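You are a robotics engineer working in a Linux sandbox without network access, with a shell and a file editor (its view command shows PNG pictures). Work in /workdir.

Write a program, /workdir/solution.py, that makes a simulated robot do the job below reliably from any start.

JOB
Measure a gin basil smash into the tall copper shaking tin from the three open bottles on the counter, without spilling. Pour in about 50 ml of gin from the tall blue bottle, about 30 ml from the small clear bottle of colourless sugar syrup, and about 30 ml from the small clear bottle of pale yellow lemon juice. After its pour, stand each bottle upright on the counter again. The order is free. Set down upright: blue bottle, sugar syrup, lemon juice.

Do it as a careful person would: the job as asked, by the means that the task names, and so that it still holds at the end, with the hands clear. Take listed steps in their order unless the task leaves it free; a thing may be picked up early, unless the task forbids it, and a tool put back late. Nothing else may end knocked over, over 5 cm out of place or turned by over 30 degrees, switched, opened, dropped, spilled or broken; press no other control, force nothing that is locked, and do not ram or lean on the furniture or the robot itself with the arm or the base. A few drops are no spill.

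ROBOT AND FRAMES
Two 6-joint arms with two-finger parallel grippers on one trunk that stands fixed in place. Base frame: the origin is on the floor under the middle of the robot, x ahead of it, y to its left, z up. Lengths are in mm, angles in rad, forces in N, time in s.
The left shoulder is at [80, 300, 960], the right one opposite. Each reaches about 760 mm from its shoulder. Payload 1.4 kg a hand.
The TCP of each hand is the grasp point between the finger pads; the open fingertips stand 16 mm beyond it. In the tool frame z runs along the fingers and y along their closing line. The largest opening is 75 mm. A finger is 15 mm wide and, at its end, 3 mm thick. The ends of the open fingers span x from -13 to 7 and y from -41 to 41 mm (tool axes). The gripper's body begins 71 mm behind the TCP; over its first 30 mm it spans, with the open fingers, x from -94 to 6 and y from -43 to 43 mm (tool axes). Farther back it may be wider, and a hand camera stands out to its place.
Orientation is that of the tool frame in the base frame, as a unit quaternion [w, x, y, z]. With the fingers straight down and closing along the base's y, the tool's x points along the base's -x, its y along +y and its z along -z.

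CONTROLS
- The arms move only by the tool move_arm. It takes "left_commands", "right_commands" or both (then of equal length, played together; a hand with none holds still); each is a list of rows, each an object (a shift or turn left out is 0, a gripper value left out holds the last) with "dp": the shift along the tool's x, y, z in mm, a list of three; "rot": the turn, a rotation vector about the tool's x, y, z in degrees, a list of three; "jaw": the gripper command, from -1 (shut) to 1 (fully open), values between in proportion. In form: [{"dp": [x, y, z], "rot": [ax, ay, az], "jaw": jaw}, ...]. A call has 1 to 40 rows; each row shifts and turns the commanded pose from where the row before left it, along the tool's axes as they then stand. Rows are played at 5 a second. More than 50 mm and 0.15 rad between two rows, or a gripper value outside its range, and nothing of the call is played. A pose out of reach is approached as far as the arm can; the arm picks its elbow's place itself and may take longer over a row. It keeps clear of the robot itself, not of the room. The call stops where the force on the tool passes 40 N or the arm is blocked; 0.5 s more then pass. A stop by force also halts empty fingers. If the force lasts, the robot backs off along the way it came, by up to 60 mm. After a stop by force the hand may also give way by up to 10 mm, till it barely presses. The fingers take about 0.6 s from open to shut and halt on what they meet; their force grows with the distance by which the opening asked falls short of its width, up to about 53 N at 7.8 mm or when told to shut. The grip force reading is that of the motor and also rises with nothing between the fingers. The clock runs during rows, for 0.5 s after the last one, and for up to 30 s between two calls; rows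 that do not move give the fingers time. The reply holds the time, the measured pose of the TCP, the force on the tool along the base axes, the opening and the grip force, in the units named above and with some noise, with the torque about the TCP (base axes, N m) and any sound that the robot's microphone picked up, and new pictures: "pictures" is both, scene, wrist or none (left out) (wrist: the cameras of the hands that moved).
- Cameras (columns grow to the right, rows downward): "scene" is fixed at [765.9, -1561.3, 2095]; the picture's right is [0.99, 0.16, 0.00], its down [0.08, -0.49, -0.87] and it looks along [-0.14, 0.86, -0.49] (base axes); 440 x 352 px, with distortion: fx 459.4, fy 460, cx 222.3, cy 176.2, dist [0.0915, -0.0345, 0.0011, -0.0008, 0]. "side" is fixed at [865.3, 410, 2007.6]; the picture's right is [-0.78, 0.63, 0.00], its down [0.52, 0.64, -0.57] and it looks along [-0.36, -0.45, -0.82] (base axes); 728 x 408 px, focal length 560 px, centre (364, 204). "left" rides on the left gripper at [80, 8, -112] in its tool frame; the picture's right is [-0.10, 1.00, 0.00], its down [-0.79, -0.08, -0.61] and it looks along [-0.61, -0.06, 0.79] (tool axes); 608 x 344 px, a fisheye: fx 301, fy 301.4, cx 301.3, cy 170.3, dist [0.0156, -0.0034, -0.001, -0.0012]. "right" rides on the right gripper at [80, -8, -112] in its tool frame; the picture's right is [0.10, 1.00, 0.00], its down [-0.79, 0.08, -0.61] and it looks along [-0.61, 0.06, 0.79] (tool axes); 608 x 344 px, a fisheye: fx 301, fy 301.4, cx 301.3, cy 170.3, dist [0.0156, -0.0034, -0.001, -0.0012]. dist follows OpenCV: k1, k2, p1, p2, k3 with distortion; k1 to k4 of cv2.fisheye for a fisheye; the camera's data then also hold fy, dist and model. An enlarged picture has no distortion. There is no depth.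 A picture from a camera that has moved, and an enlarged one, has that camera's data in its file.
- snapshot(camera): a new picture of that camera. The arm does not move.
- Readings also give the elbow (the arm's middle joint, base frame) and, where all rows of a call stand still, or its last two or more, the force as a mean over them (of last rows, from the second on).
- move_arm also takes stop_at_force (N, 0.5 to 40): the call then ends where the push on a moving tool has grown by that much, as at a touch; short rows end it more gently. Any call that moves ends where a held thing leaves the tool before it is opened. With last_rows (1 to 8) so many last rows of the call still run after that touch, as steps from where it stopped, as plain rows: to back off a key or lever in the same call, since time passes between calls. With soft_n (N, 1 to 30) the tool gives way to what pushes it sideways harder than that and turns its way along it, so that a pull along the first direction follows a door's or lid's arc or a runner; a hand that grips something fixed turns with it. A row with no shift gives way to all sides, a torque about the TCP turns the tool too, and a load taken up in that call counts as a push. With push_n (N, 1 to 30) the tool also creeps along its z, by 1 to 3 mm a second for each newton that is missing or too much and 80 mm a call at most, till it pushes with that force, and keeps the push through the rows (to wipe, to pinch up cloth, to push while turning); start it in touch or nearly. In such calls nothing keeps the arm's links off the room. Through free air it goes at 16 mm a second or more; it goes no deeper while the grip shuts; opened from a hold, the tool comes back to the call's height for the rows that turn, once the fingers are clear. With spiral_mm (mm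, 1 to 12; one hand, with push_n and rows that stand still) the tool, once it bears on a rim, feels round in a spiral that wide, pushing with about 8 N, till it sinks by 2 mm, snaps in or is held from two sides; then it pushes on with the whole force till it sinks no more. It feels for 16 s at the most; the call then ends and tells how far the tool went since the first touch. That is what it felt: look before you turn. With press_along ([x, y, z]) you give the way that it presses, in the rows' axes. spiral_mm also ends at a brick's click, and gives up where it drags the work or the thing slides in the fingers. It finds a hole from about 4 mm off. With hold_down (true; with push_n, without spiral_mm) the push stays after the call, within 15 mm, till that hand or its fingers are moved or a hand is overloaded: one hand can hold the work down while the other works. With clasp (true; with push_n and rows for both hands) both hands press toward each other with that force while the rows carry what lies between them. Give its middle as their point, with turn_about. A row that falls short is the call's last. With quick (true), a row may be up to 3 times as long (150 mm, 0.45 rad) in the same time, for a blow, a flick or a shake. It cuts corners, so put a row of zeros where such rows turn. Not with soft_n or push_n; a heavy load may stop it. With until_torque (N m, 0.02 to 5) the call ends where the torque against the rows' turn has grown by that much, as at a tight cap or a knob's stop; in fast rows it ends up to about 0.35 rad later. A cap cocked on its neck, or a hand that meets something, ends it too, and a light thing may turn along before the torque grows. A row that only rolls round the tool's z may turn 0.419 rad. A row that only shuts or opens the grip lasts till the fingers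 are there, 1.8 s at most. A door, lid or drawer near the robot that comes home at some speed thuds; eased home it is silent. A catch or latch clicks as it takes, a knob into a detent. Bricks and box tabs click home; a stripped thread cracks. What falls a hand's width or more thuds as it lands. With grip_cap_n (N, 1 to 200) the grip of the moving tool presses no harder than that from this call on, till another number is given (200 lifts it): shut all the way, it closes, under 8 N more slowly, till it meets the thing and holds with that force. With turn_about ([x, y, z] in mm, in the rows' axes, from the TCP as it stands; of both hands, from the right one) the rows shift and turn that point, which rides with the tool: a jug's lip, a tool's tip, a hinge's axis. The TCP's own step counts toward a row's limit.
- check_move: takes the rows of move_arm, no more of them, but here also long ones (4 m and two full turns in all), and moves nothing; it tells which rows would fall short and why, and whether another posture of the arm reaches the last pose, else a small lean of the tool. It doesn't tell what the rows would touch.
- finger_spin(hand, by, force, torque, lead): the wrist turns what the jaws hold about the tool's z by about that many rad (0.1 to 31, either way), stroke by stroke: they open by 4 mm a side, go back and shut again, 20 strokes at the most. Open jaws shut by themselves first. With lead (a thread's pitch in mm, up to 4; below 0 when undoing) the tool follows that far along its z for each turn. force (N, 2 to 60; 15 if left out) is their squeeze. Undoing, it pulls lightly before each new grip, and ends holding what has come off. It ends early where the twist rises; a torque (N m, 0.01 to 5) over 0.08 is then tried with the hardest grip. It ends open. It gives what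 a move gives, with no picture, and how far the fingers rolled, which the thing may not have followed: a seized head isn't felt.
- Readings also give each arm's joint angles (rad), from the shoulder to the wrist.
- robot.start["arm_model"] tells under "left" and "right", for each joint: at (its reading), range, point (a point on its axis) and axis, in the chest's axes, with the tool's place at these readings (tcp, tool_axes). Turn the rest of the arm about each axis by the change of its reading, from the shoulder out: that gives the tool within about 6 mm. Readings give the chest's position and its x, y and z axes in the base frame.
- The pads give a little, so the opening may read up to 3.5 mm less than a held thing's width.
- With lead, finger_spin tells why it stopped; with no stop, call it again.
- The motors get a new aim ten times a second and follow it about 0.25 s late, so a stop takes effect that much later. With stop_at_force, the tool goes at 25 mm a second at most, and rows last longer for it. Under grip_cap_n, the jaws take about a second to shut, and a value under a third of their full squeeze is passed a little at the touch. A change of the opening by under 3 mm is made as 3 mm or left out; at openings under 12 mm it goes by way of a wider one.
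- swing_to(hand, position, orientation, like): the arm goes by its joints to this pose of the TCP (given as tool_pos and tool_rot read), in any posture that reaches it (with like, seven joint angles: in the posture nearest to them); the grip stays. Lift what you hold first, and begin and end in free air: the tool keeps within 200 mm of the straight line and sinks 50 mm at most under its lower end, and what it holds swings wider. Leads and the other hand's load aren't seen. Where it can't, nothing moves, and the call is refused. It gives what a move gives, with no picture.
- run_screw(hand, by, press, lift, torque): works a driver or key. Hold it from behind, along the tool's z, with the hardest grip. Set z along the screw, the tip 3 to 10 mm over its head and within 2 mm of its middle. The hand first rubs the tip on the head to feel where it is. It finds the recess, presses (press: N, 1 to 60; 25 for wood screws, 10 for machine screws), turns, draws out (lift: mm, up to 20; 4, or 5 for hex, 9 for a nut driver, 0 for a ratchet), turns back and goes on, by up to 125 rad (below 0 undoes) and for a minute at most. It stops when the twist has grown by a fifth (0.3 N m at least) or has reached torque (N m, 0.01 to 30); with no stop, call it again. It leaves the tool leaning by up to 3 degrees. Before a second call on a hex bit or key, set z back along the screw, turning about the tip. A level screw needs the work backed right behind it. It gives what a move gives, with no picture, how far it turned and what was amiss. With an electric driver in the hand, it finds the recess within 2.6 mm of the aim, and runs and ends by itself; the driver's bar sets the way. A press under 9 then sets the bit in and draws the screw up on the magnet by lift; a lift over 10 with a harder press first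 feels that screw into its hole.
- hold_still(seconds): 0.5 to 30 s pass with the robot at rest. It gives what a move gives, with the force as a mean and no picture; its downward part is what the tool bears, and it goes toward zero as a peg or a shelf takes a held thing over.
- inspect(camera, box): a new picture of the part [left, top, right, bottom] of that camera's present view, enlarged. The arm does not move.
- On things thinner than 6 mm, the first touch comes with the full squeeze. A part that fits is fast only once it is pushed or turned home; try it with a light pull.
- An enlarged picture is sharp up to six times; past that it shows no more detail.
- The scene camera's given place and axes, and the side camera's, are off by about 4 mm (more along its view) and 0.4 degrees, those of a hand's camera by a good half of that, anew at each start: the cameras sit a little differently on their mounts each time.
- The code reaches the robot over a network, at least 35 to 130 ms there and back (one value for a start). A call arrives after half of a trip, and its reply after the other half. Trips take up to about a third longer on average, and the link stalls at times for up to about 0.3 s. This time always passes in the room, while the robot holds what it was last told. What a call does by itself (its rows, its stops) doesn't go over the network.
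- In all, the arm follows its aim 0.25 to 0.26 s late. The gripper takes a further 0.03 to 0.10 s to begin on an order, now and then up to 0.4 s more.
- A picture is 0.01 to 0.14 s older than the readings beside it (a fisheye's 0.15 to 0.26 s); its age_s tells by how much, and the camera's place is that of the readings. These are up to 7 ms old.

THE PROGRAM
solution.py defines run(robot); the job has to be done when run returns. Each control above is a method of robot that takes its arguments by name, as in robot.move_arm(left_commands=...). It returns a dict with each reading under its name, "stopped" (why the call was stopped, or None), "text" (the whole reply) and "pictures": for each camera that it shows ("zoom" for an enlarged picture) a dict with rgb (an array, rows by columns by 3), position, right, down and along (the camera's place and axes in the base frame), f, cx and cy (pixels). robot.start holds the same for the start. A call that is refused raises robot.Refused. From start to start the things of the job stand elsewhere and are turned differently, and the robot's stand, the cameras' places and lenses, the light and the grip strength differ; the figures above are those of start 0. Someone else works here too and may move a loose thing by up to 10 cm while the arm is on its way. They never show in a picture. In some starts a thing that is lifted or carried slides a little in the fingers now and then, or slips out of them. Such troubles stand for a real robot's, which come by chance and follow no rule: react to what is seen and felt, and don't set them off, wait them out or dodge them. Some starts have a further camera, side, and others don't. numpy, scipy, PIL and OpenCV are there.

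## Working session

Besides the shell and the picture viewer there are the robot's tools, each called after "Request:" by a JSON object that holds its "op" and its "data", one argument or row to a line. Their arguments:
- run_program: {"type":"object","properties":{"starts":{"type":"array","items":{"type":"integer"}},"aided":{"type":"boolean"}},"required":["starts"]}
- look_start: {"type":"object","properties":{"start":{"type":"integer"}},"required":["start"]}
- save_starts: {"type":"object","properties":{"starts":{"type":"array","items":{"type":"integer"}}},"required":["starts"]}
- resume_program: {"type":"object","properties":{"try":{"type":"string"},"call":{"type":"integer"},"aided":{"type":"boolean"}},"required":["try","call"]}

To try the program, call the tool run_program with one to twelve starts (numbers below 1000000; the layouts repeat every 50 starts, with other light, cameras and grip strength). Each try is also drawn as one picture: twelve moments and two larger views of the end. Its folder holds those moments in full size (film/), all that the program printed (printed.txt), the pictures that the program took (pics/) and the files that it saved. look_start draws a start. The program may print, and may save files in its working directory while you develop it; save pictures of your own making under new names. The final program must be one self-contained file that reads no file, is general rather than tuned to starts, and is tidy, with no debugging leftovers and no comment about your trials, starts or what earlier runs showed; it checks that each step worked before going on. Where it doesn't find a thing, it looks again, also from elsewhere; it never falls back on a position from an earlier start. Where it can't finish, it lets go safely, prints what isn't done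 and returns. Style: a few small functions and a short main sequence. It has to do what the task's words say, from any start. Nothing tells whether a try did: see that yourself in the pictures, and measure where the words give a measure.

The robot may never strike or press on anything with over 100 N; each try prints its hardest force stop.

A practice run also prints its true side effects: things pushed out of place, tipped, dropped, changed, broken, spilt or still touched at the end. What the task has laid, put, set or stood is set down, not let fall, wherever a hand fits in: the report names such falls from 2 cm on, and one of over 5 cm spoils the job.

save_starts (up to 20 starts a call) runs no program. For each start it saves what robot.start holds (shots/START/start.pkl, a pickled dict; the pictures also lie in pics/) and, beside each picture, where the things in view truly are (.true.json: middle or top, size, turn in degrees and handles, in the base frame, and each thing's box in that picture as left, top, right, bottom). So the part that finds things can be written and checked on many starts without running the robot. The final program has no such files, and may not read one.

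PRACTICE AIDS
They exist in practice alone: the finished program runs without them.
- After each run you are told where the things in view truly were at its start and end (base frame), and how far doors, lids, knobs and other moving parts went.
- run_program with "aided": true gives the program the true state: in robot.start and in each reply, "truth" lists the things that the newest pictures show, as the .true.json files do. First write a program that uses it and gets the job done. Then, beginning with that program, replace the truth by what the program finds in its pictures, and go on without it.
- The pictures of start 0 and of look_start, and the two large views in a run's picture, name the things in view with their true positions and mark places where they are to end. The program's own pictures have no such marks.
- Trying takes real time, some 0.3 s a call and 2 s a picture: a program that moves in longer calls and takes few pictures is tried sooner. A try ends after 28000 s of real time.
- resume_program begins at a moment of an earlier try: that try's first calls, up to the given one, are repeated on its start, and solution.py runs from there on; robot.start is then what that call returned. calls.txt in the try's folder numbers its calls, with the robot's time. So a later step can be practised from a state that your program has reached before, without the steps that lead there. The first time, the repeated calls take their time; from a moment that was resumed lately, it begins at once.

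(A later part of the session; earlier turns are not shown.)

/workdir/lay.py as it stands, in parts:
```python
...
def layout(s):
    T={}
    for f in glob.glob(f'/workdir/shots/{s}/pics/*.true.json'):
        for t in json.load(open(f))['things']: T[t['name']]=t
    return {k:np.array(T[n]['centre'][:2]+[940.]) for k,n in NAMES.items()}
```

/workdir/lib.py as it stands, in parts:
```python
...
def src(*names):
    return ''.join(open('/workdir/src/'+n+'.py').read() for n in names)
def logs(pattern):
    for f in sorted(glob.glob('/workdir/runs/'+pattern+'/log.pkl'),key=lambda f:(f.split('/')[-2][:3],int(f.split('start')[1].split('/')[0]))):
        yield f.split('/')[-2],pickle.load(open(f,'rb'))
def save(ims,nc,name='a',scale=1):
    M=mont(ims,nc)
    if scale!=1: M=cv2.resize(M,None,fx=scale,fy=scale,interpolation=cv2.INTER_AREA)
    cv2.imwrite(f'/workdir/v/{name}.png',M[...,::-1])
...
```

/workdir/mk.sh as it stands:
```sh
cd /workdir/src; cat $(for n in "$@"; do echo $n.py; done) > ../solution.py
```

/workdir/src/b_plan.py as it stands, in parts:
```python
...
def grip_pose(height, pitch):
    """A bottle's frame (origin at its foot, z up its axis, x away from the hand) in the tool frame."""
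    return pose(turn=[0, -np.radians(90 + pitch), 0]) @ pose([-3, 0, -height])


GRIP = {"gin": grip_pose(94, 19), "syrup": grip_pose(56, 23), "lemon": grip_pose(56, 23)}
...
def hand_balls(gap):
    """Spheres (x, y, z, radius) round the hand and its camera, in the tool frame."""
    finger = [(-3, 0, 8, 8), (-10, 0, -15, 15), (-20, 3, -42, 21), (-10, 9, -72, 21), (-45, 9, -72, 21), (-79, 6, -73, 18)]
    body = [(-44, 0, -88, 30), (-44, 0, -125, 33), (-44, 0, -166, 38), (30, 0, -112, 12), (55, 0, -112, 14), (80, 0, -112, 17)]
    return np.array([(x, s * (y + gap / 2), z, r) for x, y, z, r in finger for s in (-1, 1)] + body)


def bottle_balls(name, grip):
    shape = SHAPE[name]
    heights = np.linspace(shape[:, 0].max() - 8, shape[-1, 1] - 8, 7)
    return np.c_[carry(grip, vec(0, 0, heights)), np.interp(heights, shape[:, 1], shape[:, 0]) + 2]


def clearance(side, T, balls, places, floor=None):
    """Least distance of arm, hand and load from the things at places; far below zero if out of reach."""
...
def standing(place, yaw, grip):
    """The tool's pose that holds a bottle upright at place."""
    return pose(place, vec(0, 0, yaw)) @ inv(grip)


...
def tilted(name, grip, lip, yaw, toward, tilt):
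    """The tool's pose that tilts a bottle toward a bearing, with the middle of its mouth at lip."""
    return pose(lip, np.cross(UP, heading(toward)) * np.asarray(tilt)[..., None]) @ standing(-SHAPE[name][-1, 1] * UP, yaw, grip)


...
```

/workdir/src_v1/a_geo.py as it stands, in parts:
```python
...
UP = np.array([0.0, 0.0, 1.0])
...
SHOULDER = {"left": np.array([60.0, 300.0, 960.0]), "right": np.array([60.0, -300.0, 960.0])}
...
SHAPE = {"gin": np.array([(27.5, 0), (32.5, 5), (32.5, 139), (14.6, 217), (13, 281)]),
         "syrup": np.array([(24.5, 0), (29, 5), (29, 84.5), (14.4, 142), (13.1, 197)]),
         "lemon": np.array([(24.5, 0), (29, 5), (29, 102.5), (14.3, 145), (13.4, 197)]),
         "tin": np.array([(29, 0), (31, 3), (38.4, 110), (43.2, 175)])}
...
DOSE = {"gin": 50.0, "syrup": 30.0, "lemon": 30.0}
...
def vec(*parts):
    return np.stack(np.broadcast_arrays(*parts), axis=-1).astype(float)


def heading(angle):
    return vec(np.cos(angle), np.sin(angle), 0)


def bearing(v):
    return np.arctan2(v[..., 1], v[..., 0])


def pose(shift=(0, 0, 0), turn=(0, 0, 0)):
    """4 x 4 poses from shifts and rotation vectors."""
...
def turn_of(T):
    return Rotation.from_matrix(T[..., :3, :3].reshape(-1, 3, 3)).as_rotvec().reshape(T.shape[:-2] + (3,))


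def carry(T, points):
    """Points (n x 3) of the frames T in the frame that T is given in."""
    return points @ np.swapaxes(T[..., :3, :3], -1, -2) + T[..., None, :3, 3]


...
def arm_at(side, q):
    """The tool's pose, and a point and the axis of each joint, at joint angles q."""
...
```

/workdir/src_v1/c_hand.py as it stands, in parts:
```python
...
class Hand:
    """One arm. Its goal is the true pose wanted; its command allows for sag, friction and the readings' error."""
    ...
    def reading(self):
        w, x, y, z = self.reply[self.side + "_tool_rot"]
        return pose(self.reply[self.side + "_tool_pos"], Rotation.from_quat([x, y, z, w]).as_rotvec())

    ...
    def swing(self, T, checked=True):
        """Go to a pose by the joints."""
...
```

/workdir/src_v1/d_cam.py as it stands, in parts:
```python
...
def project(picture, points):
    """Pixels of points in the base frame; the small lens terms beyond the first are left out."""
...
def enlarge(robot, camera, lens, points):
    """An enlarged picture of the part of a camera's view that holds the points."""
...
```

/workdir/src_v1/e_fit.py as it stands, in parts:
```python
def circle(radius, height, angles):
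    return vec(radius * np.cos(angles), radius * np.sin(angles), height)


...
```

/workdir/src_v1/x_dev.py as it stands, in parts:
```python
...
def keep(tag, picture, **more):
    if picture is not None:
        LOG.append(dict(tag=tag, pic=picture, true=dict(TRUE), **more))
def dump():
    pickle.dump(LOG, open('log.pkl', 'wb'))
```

```bash
cd /workdir && cat > src/x_t.py <<'EOF'
def run(robot):
    h = Hand(robot, 'left')
    for T in [standing(vec(420, 200, 1150), -0.3, GRIP['syrup']), standing(vec(420, 200, 1150), -0.3, GRIP['syrup']) @ pose(turn=[0, 0, 1.4]), standing(vec(420, 200, 1150), -0.3, GRIP['syrup']) @ pose(turn=[0, 0, -0.9])]:
        h.swing(T); h.reply = robot.hold_still(seconds=0.5)
        for cam in ('side', 'scene'):
            keep('hand', enlarge(robot, cam, robot.start['pictures'][cam], carry(h.reading(), hand_balls(160)[:, :3] * [1.3, 1, 1.2] + [0, 0, 15])), read=h.reading())
    dump()
EOF
sh mk.sh a_geo b_plan c_hand d_cam e_fit f_find x_dev x_t; cat lay.py mont.py
```

```text
import json, glob, numpy as np
NAMES={'gin':'gin bottle','syrup':'sugar syrup bottle','lemon':'lemon juice bottle','tin':'copper tin'}
def layout(s):
    T={}
    for f in glob.glob(f'/workdir/shots/{s}/pics/*.true.json'):
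        for t in json.load(open(f))['things']: T[t['name']]=t
    return {k:np.array(T[n]['centre'][:2]+[940.]) for k,n in NAMES.items()}
import pickle, numpy as np, cv2
def mont(ims,nc):
    h=max(i.shape[0] for i in ims); w=max(i.shape[1] for i in ims)
    nr=(len(ims)+nc-1)//nc
    M=np.zeros((nr*h,nc*w,3),np.uint8)
    for k,i in enumerate(ims):
        M[k//nc*h:k//nc*h+i.shape[0],k%nc*w:k%nc*w+i.shape[1]]=i
    return M
if __name__=='__main__':
    D=[pickle.load(open(f'shots/{s}/start.pkl','rb')) for s in range(40)]
    cv2.imwrite('v/a.png',mont([d['pictures']['scene']['rgb'][...,::-1] for d in D[1:13]],4))
    cv2.imwrite('v/b.png',mont([d['pictures']['side']['rgb'][...,::-1] for d in D[1:7]],2))
```

Request:
{"op": "run_program", "data": {
  "starts": [0]
}}

```text
start 0: the program ran to its end; ended at 7 s after 12 calls; force stops 0; side effects: none; picture: runs/034_start0/film.png
truly, at the start (base frame, mm): gin bottle middle [490.0, 4.0, 1080.0], turned -100.0 degrees; copper tin middle [633.0, 29.0, 1028.0], turned -15.0 degrees; mixing counter top [740.0, -600.0, 940.0], turned -90.0 degrees; sugar syrup bottle middle [526.0, -210.0, 1038.0], turned 37.0 degrees; lemon juice bottle middle [759.0, 20.0, 1038.0], turned -31.0 degrees; lemon juicer middle [740.0, 280.0, 973.0], turned -90.0 degrees
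truly, at the end (base frame, mm): gin bottle middle [490.0, 4.0, 1080.0], turned -100.0 degrees; copper tin middle [633.0, 29.0, 1028.0], turned -15.0 degrees; mixing counter top [740.0, -600.0, 940.0], turned -90.0 degrees; sugar syrup bottle middle [526.0, -210.0, 1038.0], turned 37.0 degrees; lemon juice bottle middle [759.0, 20.0, 1038.0], turned -31.0 degrees; lemon juicer middle [740.0, 280.0, 973.0], turned -90.0 degrees
```

```bash
cd /workdir && cat > tt.py <<'EOF'
from lib import *
exec(src('a_geo','b_plan','c_hand','d_cam'))
ims=[]
for n,L in logs('034_*'):
    for e in L:
        p=e['pic']; im=(255*(p['rgb']/255.)**.55).astype(np.uint8).copy(); B=hand_balls(75)
        P=carry(e['read'],B[:,:3]); px=project(p,P); d=(P-p['position'])@np.array(p['along'])
        for (u,v),r,z in zip(px,B[:,3],d): cv2.circle(im,(int(u),int(v)),int(r*p['f']/z),(255,255,0),1)
        k=500/max(im.shape[:2]); ims.append(cv2.resize(im,None,fx=k,fy=k,interpolation=cv2.INTER_AREA))
save(ims[0::2]+ims[1::2],3)
EOF
python3 tt.py
```

```text
(no output)
```

View /workdir/v/a.png

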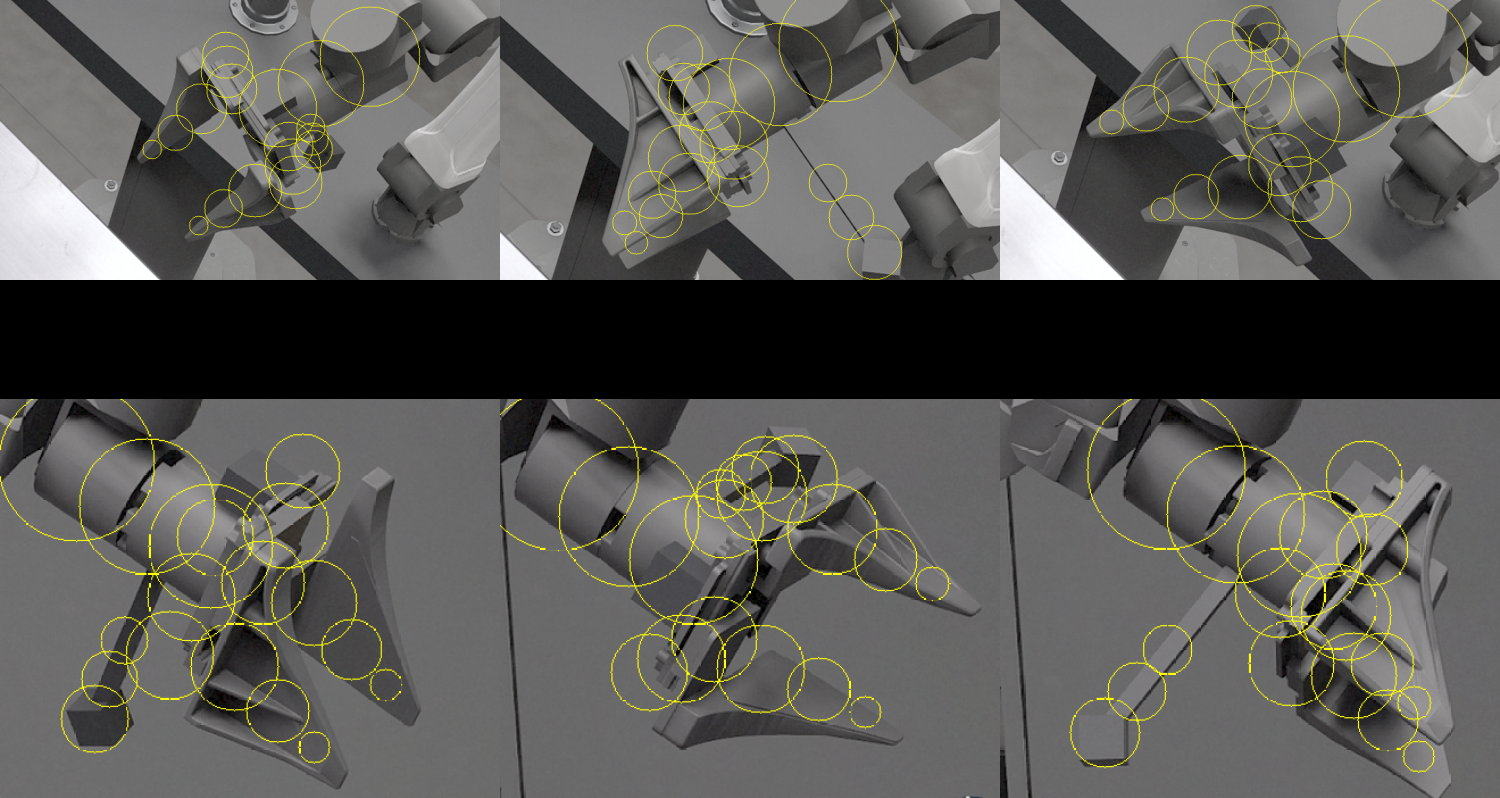

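```bash
cd /workdir && cat > tt.py <<'EOF'
from lib import *
exec(src('a_geo','b_plan'))
from lay import *
from multiprocessing import Pool
def best(side,name,tin,grip,ways,shorts=(10,20),tilts=(70,84,98)):
    swerve, way, rise, short = (a.ravel() for a in np.meshgrid(np.radians(np.arange(-60, 61, 5)), np.radians(ways), np.arange(35,100,5), shorts))
    yaw = bearing(tin - SHOULDER[side]) + swerve
    lip = tin + (175 + rise[:, None]) * UP - short[:, None] * heading(yaw + way)
    steps = np.stack([tilted(name, grip, lip, yaw, yaw + way, np.radians(t)) for t in tilts], axis=1)
    balls = np.r_[hand_balls(2 * SHAPE[name][2, 0]), bottle_balls(name, grip)]
    room = clearance(side, steps, balls, {'tin':tin}).min(axis=-1)
    ok=room>12
    if not ok.any(): return f'  none({room.max():.0f})        '
    b=np.argmax(np.where(ok,-rise+.01*room,-1e9))
    return f'h{rise[b]:.0f} w{np.degrees(way[b]):4.0f} s{np.degrees(swerve[b]):3.0f} {short[b]:2.0f}  '
def one(d):
    o=f'{d} '
    tin=SHOULDER['left']+d*heading(-.5); tin[2]=940
    for g in [(56,23),(64,19)]:
        for ways in ([-90,90],[-75,75],[-60,60],[-45,45],[-30,30]):
            o+=best('left','syrup',tin,grip_pose(*g),ways,tilts=(70,80,92))
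        o+='\n    '
    return o
with Pool(2) as p: print('\n'.join(p.map(one,range(480,760,40))))
print([[int(np.linalg.norm((layout(s)['tin']-SHOULDER[h])[:2])) for h in SHOULDER] for s in range(40)])
EOF
OMP_NUM_THREADS=1 python3 tt.py
```

```text
480 h75 w -90 s-60 20  h60 w -75 s-60 20  h45 w -60 s-55 20  h40 w -45 s-60 20    none(9)        
    h75 w -90 s-60 20  h55 w -75 s-60 20  h40 w -60 s-55 20  h40 w -45 s-60 20    none(-1000)        
    
520 h75 w -90 s-60 20  h60 w -75 s-60 20  h45 w -60 s-55 20  h40 w -45 s-55 20    none(-1000)        
    h75 w -90 s-60 20  h55 w -75 s-60 20  h40 w -60 s-55 20  h40 w -45 s-55 20    none(-1000)        
    
560 h75 w -90 s-55 20  h60 w -75 s-55 20  h45 w -60 s-50 20    none(-1000)          none(-1000)        
    h75 w -90 s-55 20  h55 w -75 s-55 20  h40 w -60 s-55 20    none(-1000)          none(-1000)        
    
600 h75 w -90 s-40 20  h60 w -75 s-40 20  h45 w -60 s-35 20    none(-1000)          none(-1000)        
    h75 w -90 s-40 20  h55 w -75 s-40 20  h40 w -60 s-40 20    none(-1000)          none(-1000)        
    
640 h75 w -90 s-20 20  h60 w -75 s-20 20    none(-1000)          none(-1000)          none(-1000)        
    h75 w -90 s-25 20  h55 w -75 s-25 20    none(-1000)          none(-1000)          none(-1000)        
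    
680 h75 w -90 s  0 20    none(-1000)          none(-1000)          none(-1000)          none(-1000)        
    h75 w -90 s -5 20    none(4)          none(-1000)          none(-1000)          none(-1000)        
    
720   none(-1000)          none(-1000)          none(-1000)          none(-1000)          none(-1000)        
      none(-5)          none(-1000)          none(-1000)          none(-1000)          none(-1000)        
    
[[633, 660], [626, 599], [669, 724], [561, 647], [572, 659], [676, 644], [754, 694], [610, 640], [691, 711], [669, 725], [561, 623], [599, 620], [707, 738], [499, 489], [727, 708], [714, 639], [716, 663], [660, 542], [621, 674], [711, 750], [688, 578], [632, 753], [673, 674], [688, 611], [679, 683], [600, 667], [656, 684], [687, 643], [636, 659], [705, 663], [697, 652], [690, 622], [696, 708], [780, 693], [727, 657], [701, 652], [658, 674], [682, 664], [691, 644], [660, 716]]
```

```bash
cd /workdir && cat > tt.py <<'EOF'
from lib import *
exec(src('a_geo','b_plan'))
from lay import *
from multiprocessing import Pool
def best(side,name,tin,grip,ways,shorts=(18,),tilts=(70,84,95)):
    swerve, way, rise, short = (a.ravel() for a in np.meshgrid(np.radians(np.arange(-60, 61, 5)), np.radians(ways), np.arange(35,125,5), shorts))
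    yaw = bearing(tin - SHOULDER[side]) + swerve
    lip = tin + (175 + rise[:, None]) * UP - short[:, None] * heading(yaw + way)
    steps = np.stack([tilted(name, grip, lip, yaw, yaw + way, np.radians(t)) for t in tilts], axis=1)
    balls = np.r_[hand_balls(2 * SHAPE[name][2, 0]), bottle_balls(name, grip)]
    room = clearance(side, steps, balls, {'tin':tin}).min(axis=-1)
    ok=room>10
    if not ok.any(): return f'none({max(room.max(),-99):3.0f})      '
    b=np.argmax(np.where(ok,-rise+.01*room,-1e9))
    return f'h{rise[b]:3.0f} w{np.degrees(way[b]):4.0f} s{np.degrees(swerve[b]):3.0f} '
def one(d):
    o=f'{d} '
    tin=SHOULDER['left']+d*heading(-.5); tin[2]=940
    for g in [(56,23),(60,21),(64,19),(68,17),(76,13),(88,8)]:
        o+=str(g)
        for ways in ([-75,75],[-82,82],[-90,90],[-105,105],[-120,120]):
            o+=best('left','syrup',tin,grip_pose(*g),ways)
        o+='\n    '
    return o
with Pool(2) as p: print('\n'.join(p.map(one,range(660,760,20))))
EOF
OMP_NUM_THREADS=1 python3 tt.py
```

```text
660 (56, 23)h 60 w -75 s -5 h 70 w -82 s-10 h 75 w -90 s-10 h 85 w-105 s -5 h 95 w-120 s 15 
    (60, 21)h 60 w -75 s 10 h 65 w -82 s-15 h 75 w -90 s-15 h 85 w-105 s -5 h100 w-120 s 15 
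    (64, 19)h 55 w -75 s-15 h 65 w -82 s-15 h 75 w -90 s-15 h 85 w-105 s -5 h100 w-120 s 15 
    (68, 17)h 55 w -75 s-15 h 60 w -82 s-20 h 70 w -90 s-20 h 85 w-105 s -5 h105 w-120 s 15 
    (76, 13)h 45 w -75 s 10 h 55 w -82 s-25 h 70 w -90 s-20 h 85 w-105 s-10 h105 w-120 s 10 
    (88, 8)h 40 w -75 s-25 h 50 w -82 s  0 h 60 w -90 s-20 h 85 w-105 s-10 h110 w-120 s 10 
    
680 (56, 23)none(-99)      none( 10)      h 75 w -90 s  0 h 85 w-105 s 10 h 95 w-120 s 30 
    (60, 21)none(  1)      h 65 w -82 s  0 h 75 w -90 s  0 h 85 w-105 s  5 h100 w-120 s 25 
    (64, 19)none(  3)      h 65 w -82 s -5 h 75 w -90 s -5 h 85 w-105 s  5 h100 w-120 s 25 
    (68, 17)none(  7)      h 60 w -82 s -5 h 70 w -90 s -5 h 85 w-105 s  5 h105 w-120 s 25 
    (76, 13)h 45 w -75 s 10 h 55 w -82 s-10 h 70 w -90 s-10 h 85 w-105 s  0 h105 w-120 s 20 
    (88, 8)h 40 w -75 s-15 h 50 w -82 s-10 h 60 w -90 s  0 h 85 w-105 s  0 h110 w-120 s 20 
    
700 (56, 23)none(-99)      none(-99)      none( -1)      h 85 w-105 s 25 none(  5)      
    (60, 21)none(-99)      none( -3)      none(  9)      h 85 w-105 s 20 none(  8)      
    (64, 19)none(-99)      none( -2)      h 75 w -90 s 15 h 85 w-105 s 15 h100 w-120 s 40 
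    (68, 17)none(-99)      none(  1)      h 70 w -90 s 10 h 85 w-105 s 15 h105 w-120 s 40 
    (76, 13)none(-99)      h 55 w -82 s  5 h 70 w -90 s  5 h 85 w-105 s 10 h105 w-120 s 35 
    (88, 8)none(-99)      h 50 w -82 s -5 h 60 w -90 s  0 h 85 w-105 s  5 h110 w-120 s 30 
    
720 (56, 23)none(-99)      none(-99)      none(-99)      none(-15)      none(-99)      
    (60, 21)none(-99)      none(-99)      none(-99)      none(-15)      none(-99)      
    (64, 19)none(-99)      none(-99)      none( -6)      none( -6)      none(-99)      
    (68, 17)none(-99)      none(-99)      none( -5)      none(  4)      none(-18)      
    (76, 13)none(-99)      none(-99)      none(  2)      h 85 w-105 s 25 none(-15)      
    (88, 8)none(-99)      none(-99)      h 60 w -90 s 15 h 85 w-105 s 20 none(  1)      
    
740 (56, 23)none(-99)      none(-99)      none(-99)      none(-99)      none(-99)      
    (60, 21)none(-99)      none(-99)      none(-99)      none(-99)      none(-99)      
    (64, 19)none(-99)      none(-99)      none(-99)      none(-99)      none(-99)      
    (68, 17)none(-99)      none(-99)      none(-99)      none(-99)      none(-99)      
    (76, 13)none(-99)      none(-99)      none(-99)      none(-14)      none(-99)      
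    (88, 8)none(-99)      none(-99)      none(-99)      none( -8)      none(-99)      
    
```

```bash
cd /workdir && cat > tt.py <<'EOF'
from lib import *
exec(src('a_geo','b_plan','c_hand','d_cam','e_fit'))
ims=[]
for n,L in logs('032_*'):
    for name in DOSE:
        E=[e for e in L if e['tag']=='level' and e['name']==name]
        if not E: continue
        p=E[0]['pictures'][0]; print(n,name,p['rgb'].shape,p['f'])
        im=(255*(p['rgb']/255.)**.6).astype(np.uint8)[::-1,::-1].copy()
        k=400/im.shape[1]; ims.append(cv2.resize(im,None,fx=k,fy=k,interpolation=cv2.INTER_AREA))
save(ims,4)
EOF
python3 tt.py
```

```text
032_start1 gin (608, 608, 3) 447.1
032_start1 syrup (608, 608, 3) 449.4
032_start4 gin (608, 608, 3) 446.2
032_start4 syrup (608, 608, 3) 450.3
032_start8 gin (608, 608, 3) 445.3
032_start8 lemon (608, 608, 3) 447.4
```

View /workdir/v/a.png

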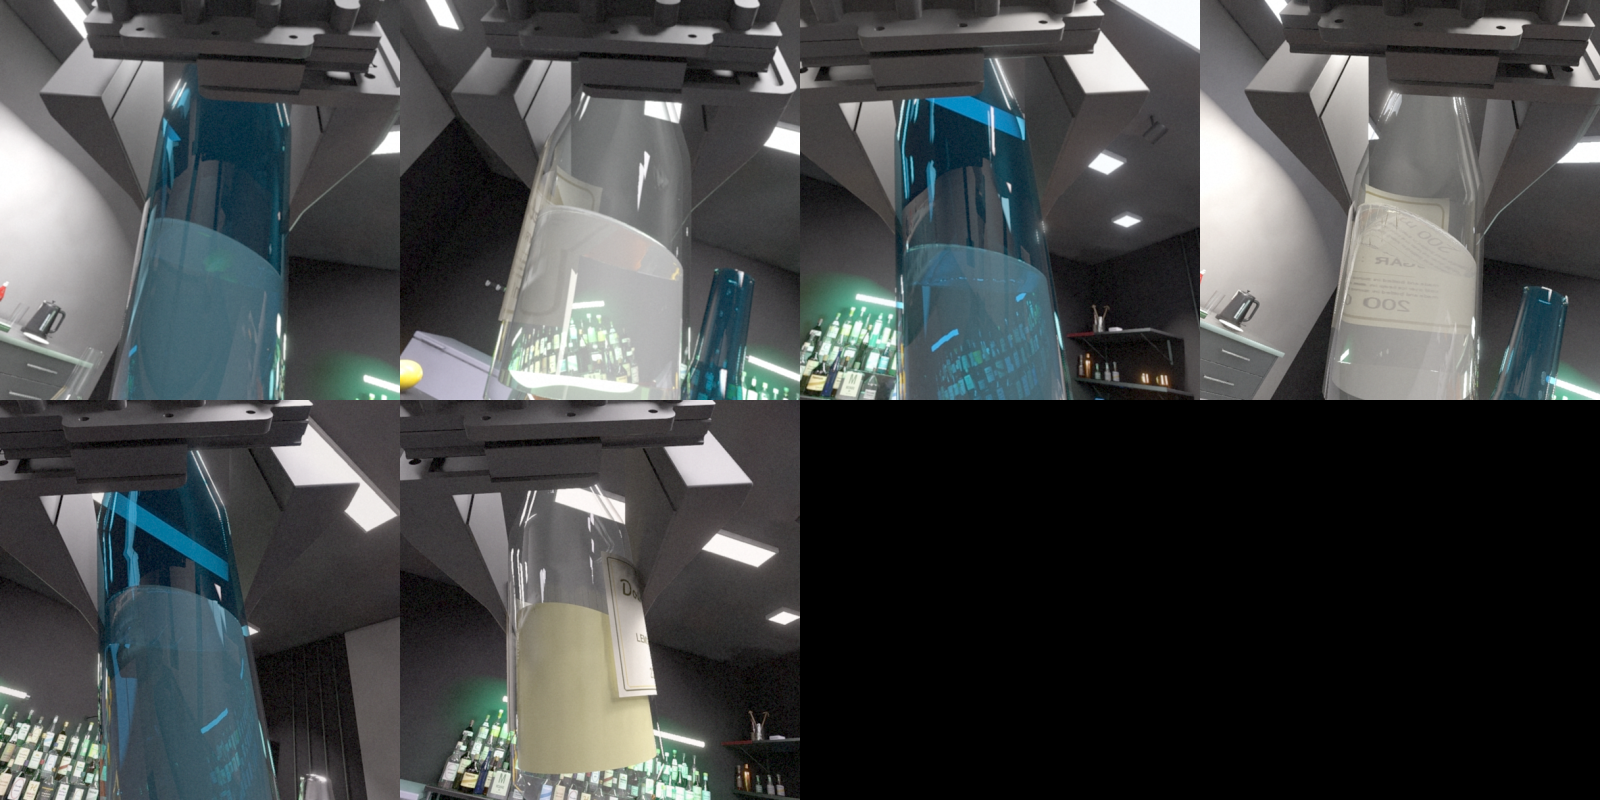

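```bash
cd /workdir && cat t3.py t5.py src/x_collect.py; cat > tt.py <<'EOF'
from lib import *
exec(src('a_geo','b_plan'))
for n,L in logs('033_start17'):
    for e in L:
        if e['tag']=='cal':
            q=np.delete(e['q'],2); T=arm_at(e['side'],q)[0]
            print(e['q'],(T-e['read'])[:3,3],np.degrees(turn_of(inv(T)@e['read'])).round(2)*100)
EOF
python3 tt.py
```

```text
from lib import *
import time
from multiprocessing import Pool
cv2.setNumThreads(1)
exec(src('a_geo','b_plan','c_hand','d_cam','e_fit','f_find'))
def job(a):
    n,L=a
    V={(e.get('cam') or e['side']+str(e['k'])):e['pic'] for e in L}
    P={k:np.array(L[-1]['true'][k]['centre'][:2]+[940]) for k in SHAPE}
    known={}; s=n[4:]
    for k in ('gin','tin'):
        E_,C=evidence(V['scene'],k,{}); S=E_+.8*C; i=np.argmax(S); known[k]=GRID[i]
        s+=' %s %.2f/%.2f %s'%(k,S[i],S[np.linalg.norm(GRID-GRID[i],axis=1)>30].max(),(known[k]-P[k])[:2])
    for c,pic in V.items():
        if c=='scene': continue
        F=pose(known['tin']); face=vec(0,0,bearing(known['tin']-pic['position']))
        b=np.array([25,25,16,7,9,2.]) if c!='side' else np.array([25,25,8,1,1,.5])
        B,sc=fit(pic,{k:v-known['tin'] for k,v in known.items()},F,pose(pic['position'],face),b)
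        reg=placed(pic,F@np.linalg.inv(B)@view_of(pic)); V[c]=reg
        R=pose(turn=np.cross(B[:3,2],UP))[:3,:3]; own=pic['position']+R@(B[:3,3]-pic['position'])
        err=[np.linalg.norm(project(reg,P[k]-P['tin']+known['tin']+50*UP)-project(reg,P[k]-P['tin']+known['tin']+50*UP)) for k in P]
        s+=' | %s %.2f (%3d %3d)'%(c,sc,*(own-P['tin'])[:2])
    print(s,flush=True)
    return n,(V,P,known)
OUT=dict(Pool(2).map(job,list(logs('023*'))))
pickle.dump(OUT,open('reg.pkl','wb'))
from lib import *
exec(src('a_geo','b_plan','c_hand','d_cam','e_fit','f_find'))
EV=pickle.load(open('ev.pkl','rb')); shp=(210,133)
def spread(m,r): return cv2.dilate(np.float32(m).reshape(shp),cv2.getStructuringElement(cv2.MORPH_ELLIPSE,(2*r+1,)*2)).ravel()
np.set_printoptions(precision=2)
for k,opts in(('lemon',[(.5,1),(.3,1),(.5,.6),(.8,.5)]),('syrup',[(0,1),(.5,.3),(.3,.3),(.5,.2)])):
 for cs in(('scene','left1','right1'),('scene','left0','right0','left1','right1'),('scene','side','left1','right1')):
  for w,cl in opts:
   for r in (2,):
    out=[]
    for n,(R,known) in EV.items():
        d=np.linalg.norm(GRID-known[k],axis=1); free=np.min([np.linalg.norm(GRID-known[j],axis=1) for j in known if j!=k and (j!='syrup')],axis=0)>60
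        M={c:R[k][c][0]+w*np.minimum(R[k][c][1],cl) for c in cs}
        S=sum(spread(M[c],r)+.1*M[c] for c in cs); out.append(S[d<20].max()-S[(d>40)&free].max())
    print(k,len(cs),w,cl,r,np.sort(out)[:6],np.mean(out).round(2))
def run(robot):
    note(robot.start)
    hands = {s: Hand(robot, s) for s in SHOULDER}
    zone = np.array([(x, y, z) for x in (360, 830) for y in (-400, 400) for z in (940, 1180)], float)
    try:
        for s, h in hands.items():
            h.go(home(s)); h.set_jaw(-1)
            for k, (r, b, yaw, z, pitch) in enumerate([(200, -28, -28, 1120, 45), (240, 15, -35, 1040, 38)]):
                sg = 1 if s == 'left' else -1
                T = standing(SHOULDER[s] * [1, 1, 0] + r * heading(np.radians(sg * b)) + z * UP, np.radians(sg * yaw), grip_pose(68, pitch))
                h.go(T)
                keep('survey', robot.snapshot(camera=s)['pictures'][s], side=s, k=k, tool=h.measured())
            h.go(home(s))
        for c in ('scene', 'side'):
            if c in robot.start['pictures']:
                keep('zone', enlarge(robot, c, robot.start['pictures'][c], zone), cam=c)
    finally:
        dump()
[0.597, -0.145, 0.0, 2.042, -0.003, 1.595, -0.037] [-0.   0.2 -0.2] [  4. -11.  -0.]
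[0.707, -0.094, 0.0, 1.459, 0.592, 2.098, 0.141] [ 0.  -0.3 -0.1] [-3.  3.  2.]
[0.159, -0.086, 0.0, 1.662, 0.155, 0.901, 1.011] [ 0.   0.4 -0.2] [-2.  4.  1.]
[0.162, -0.07, 0.0, 1.651, 0.117, 1.56, 1.098] [ 0.2  0.1 -0.4] [  3. -12.   1.]
[0.45, 0.56, 0.0, 0.855, 0.276, 1.375, 1.084] [ 0.1 -0.3  0.2] [  4.  -1. -11.]
[0.712, -0.047, 0.0, 1.412, 0.592, 2.229, 0.19] [-0.  -0.6  0.2] [-15.   2.   1.]
[0.194, 0.653, 0.0, 0.691, 0.433, 0.586, 0.927] [-0.2  0.7 -0.7] [  0. -15.  -9.]
[0.124, 0.517, 0.0, 0.833, 0.449, 0.585, 0.927] [ 0.1 -0.1 -0.1] [ 5. -1.  3.]
[0.267, 0.079, 0.0, 1.141, 0.717, 2.117, 0.141] [ 0.3 -0.2  0. ] [2. 6. 4.]
[0.515, 0.454, 0.0, 0.709, 0.731, 1.449, -0.075] [ 0.  -0.   0.4] [ 4. 12.  5.]
```

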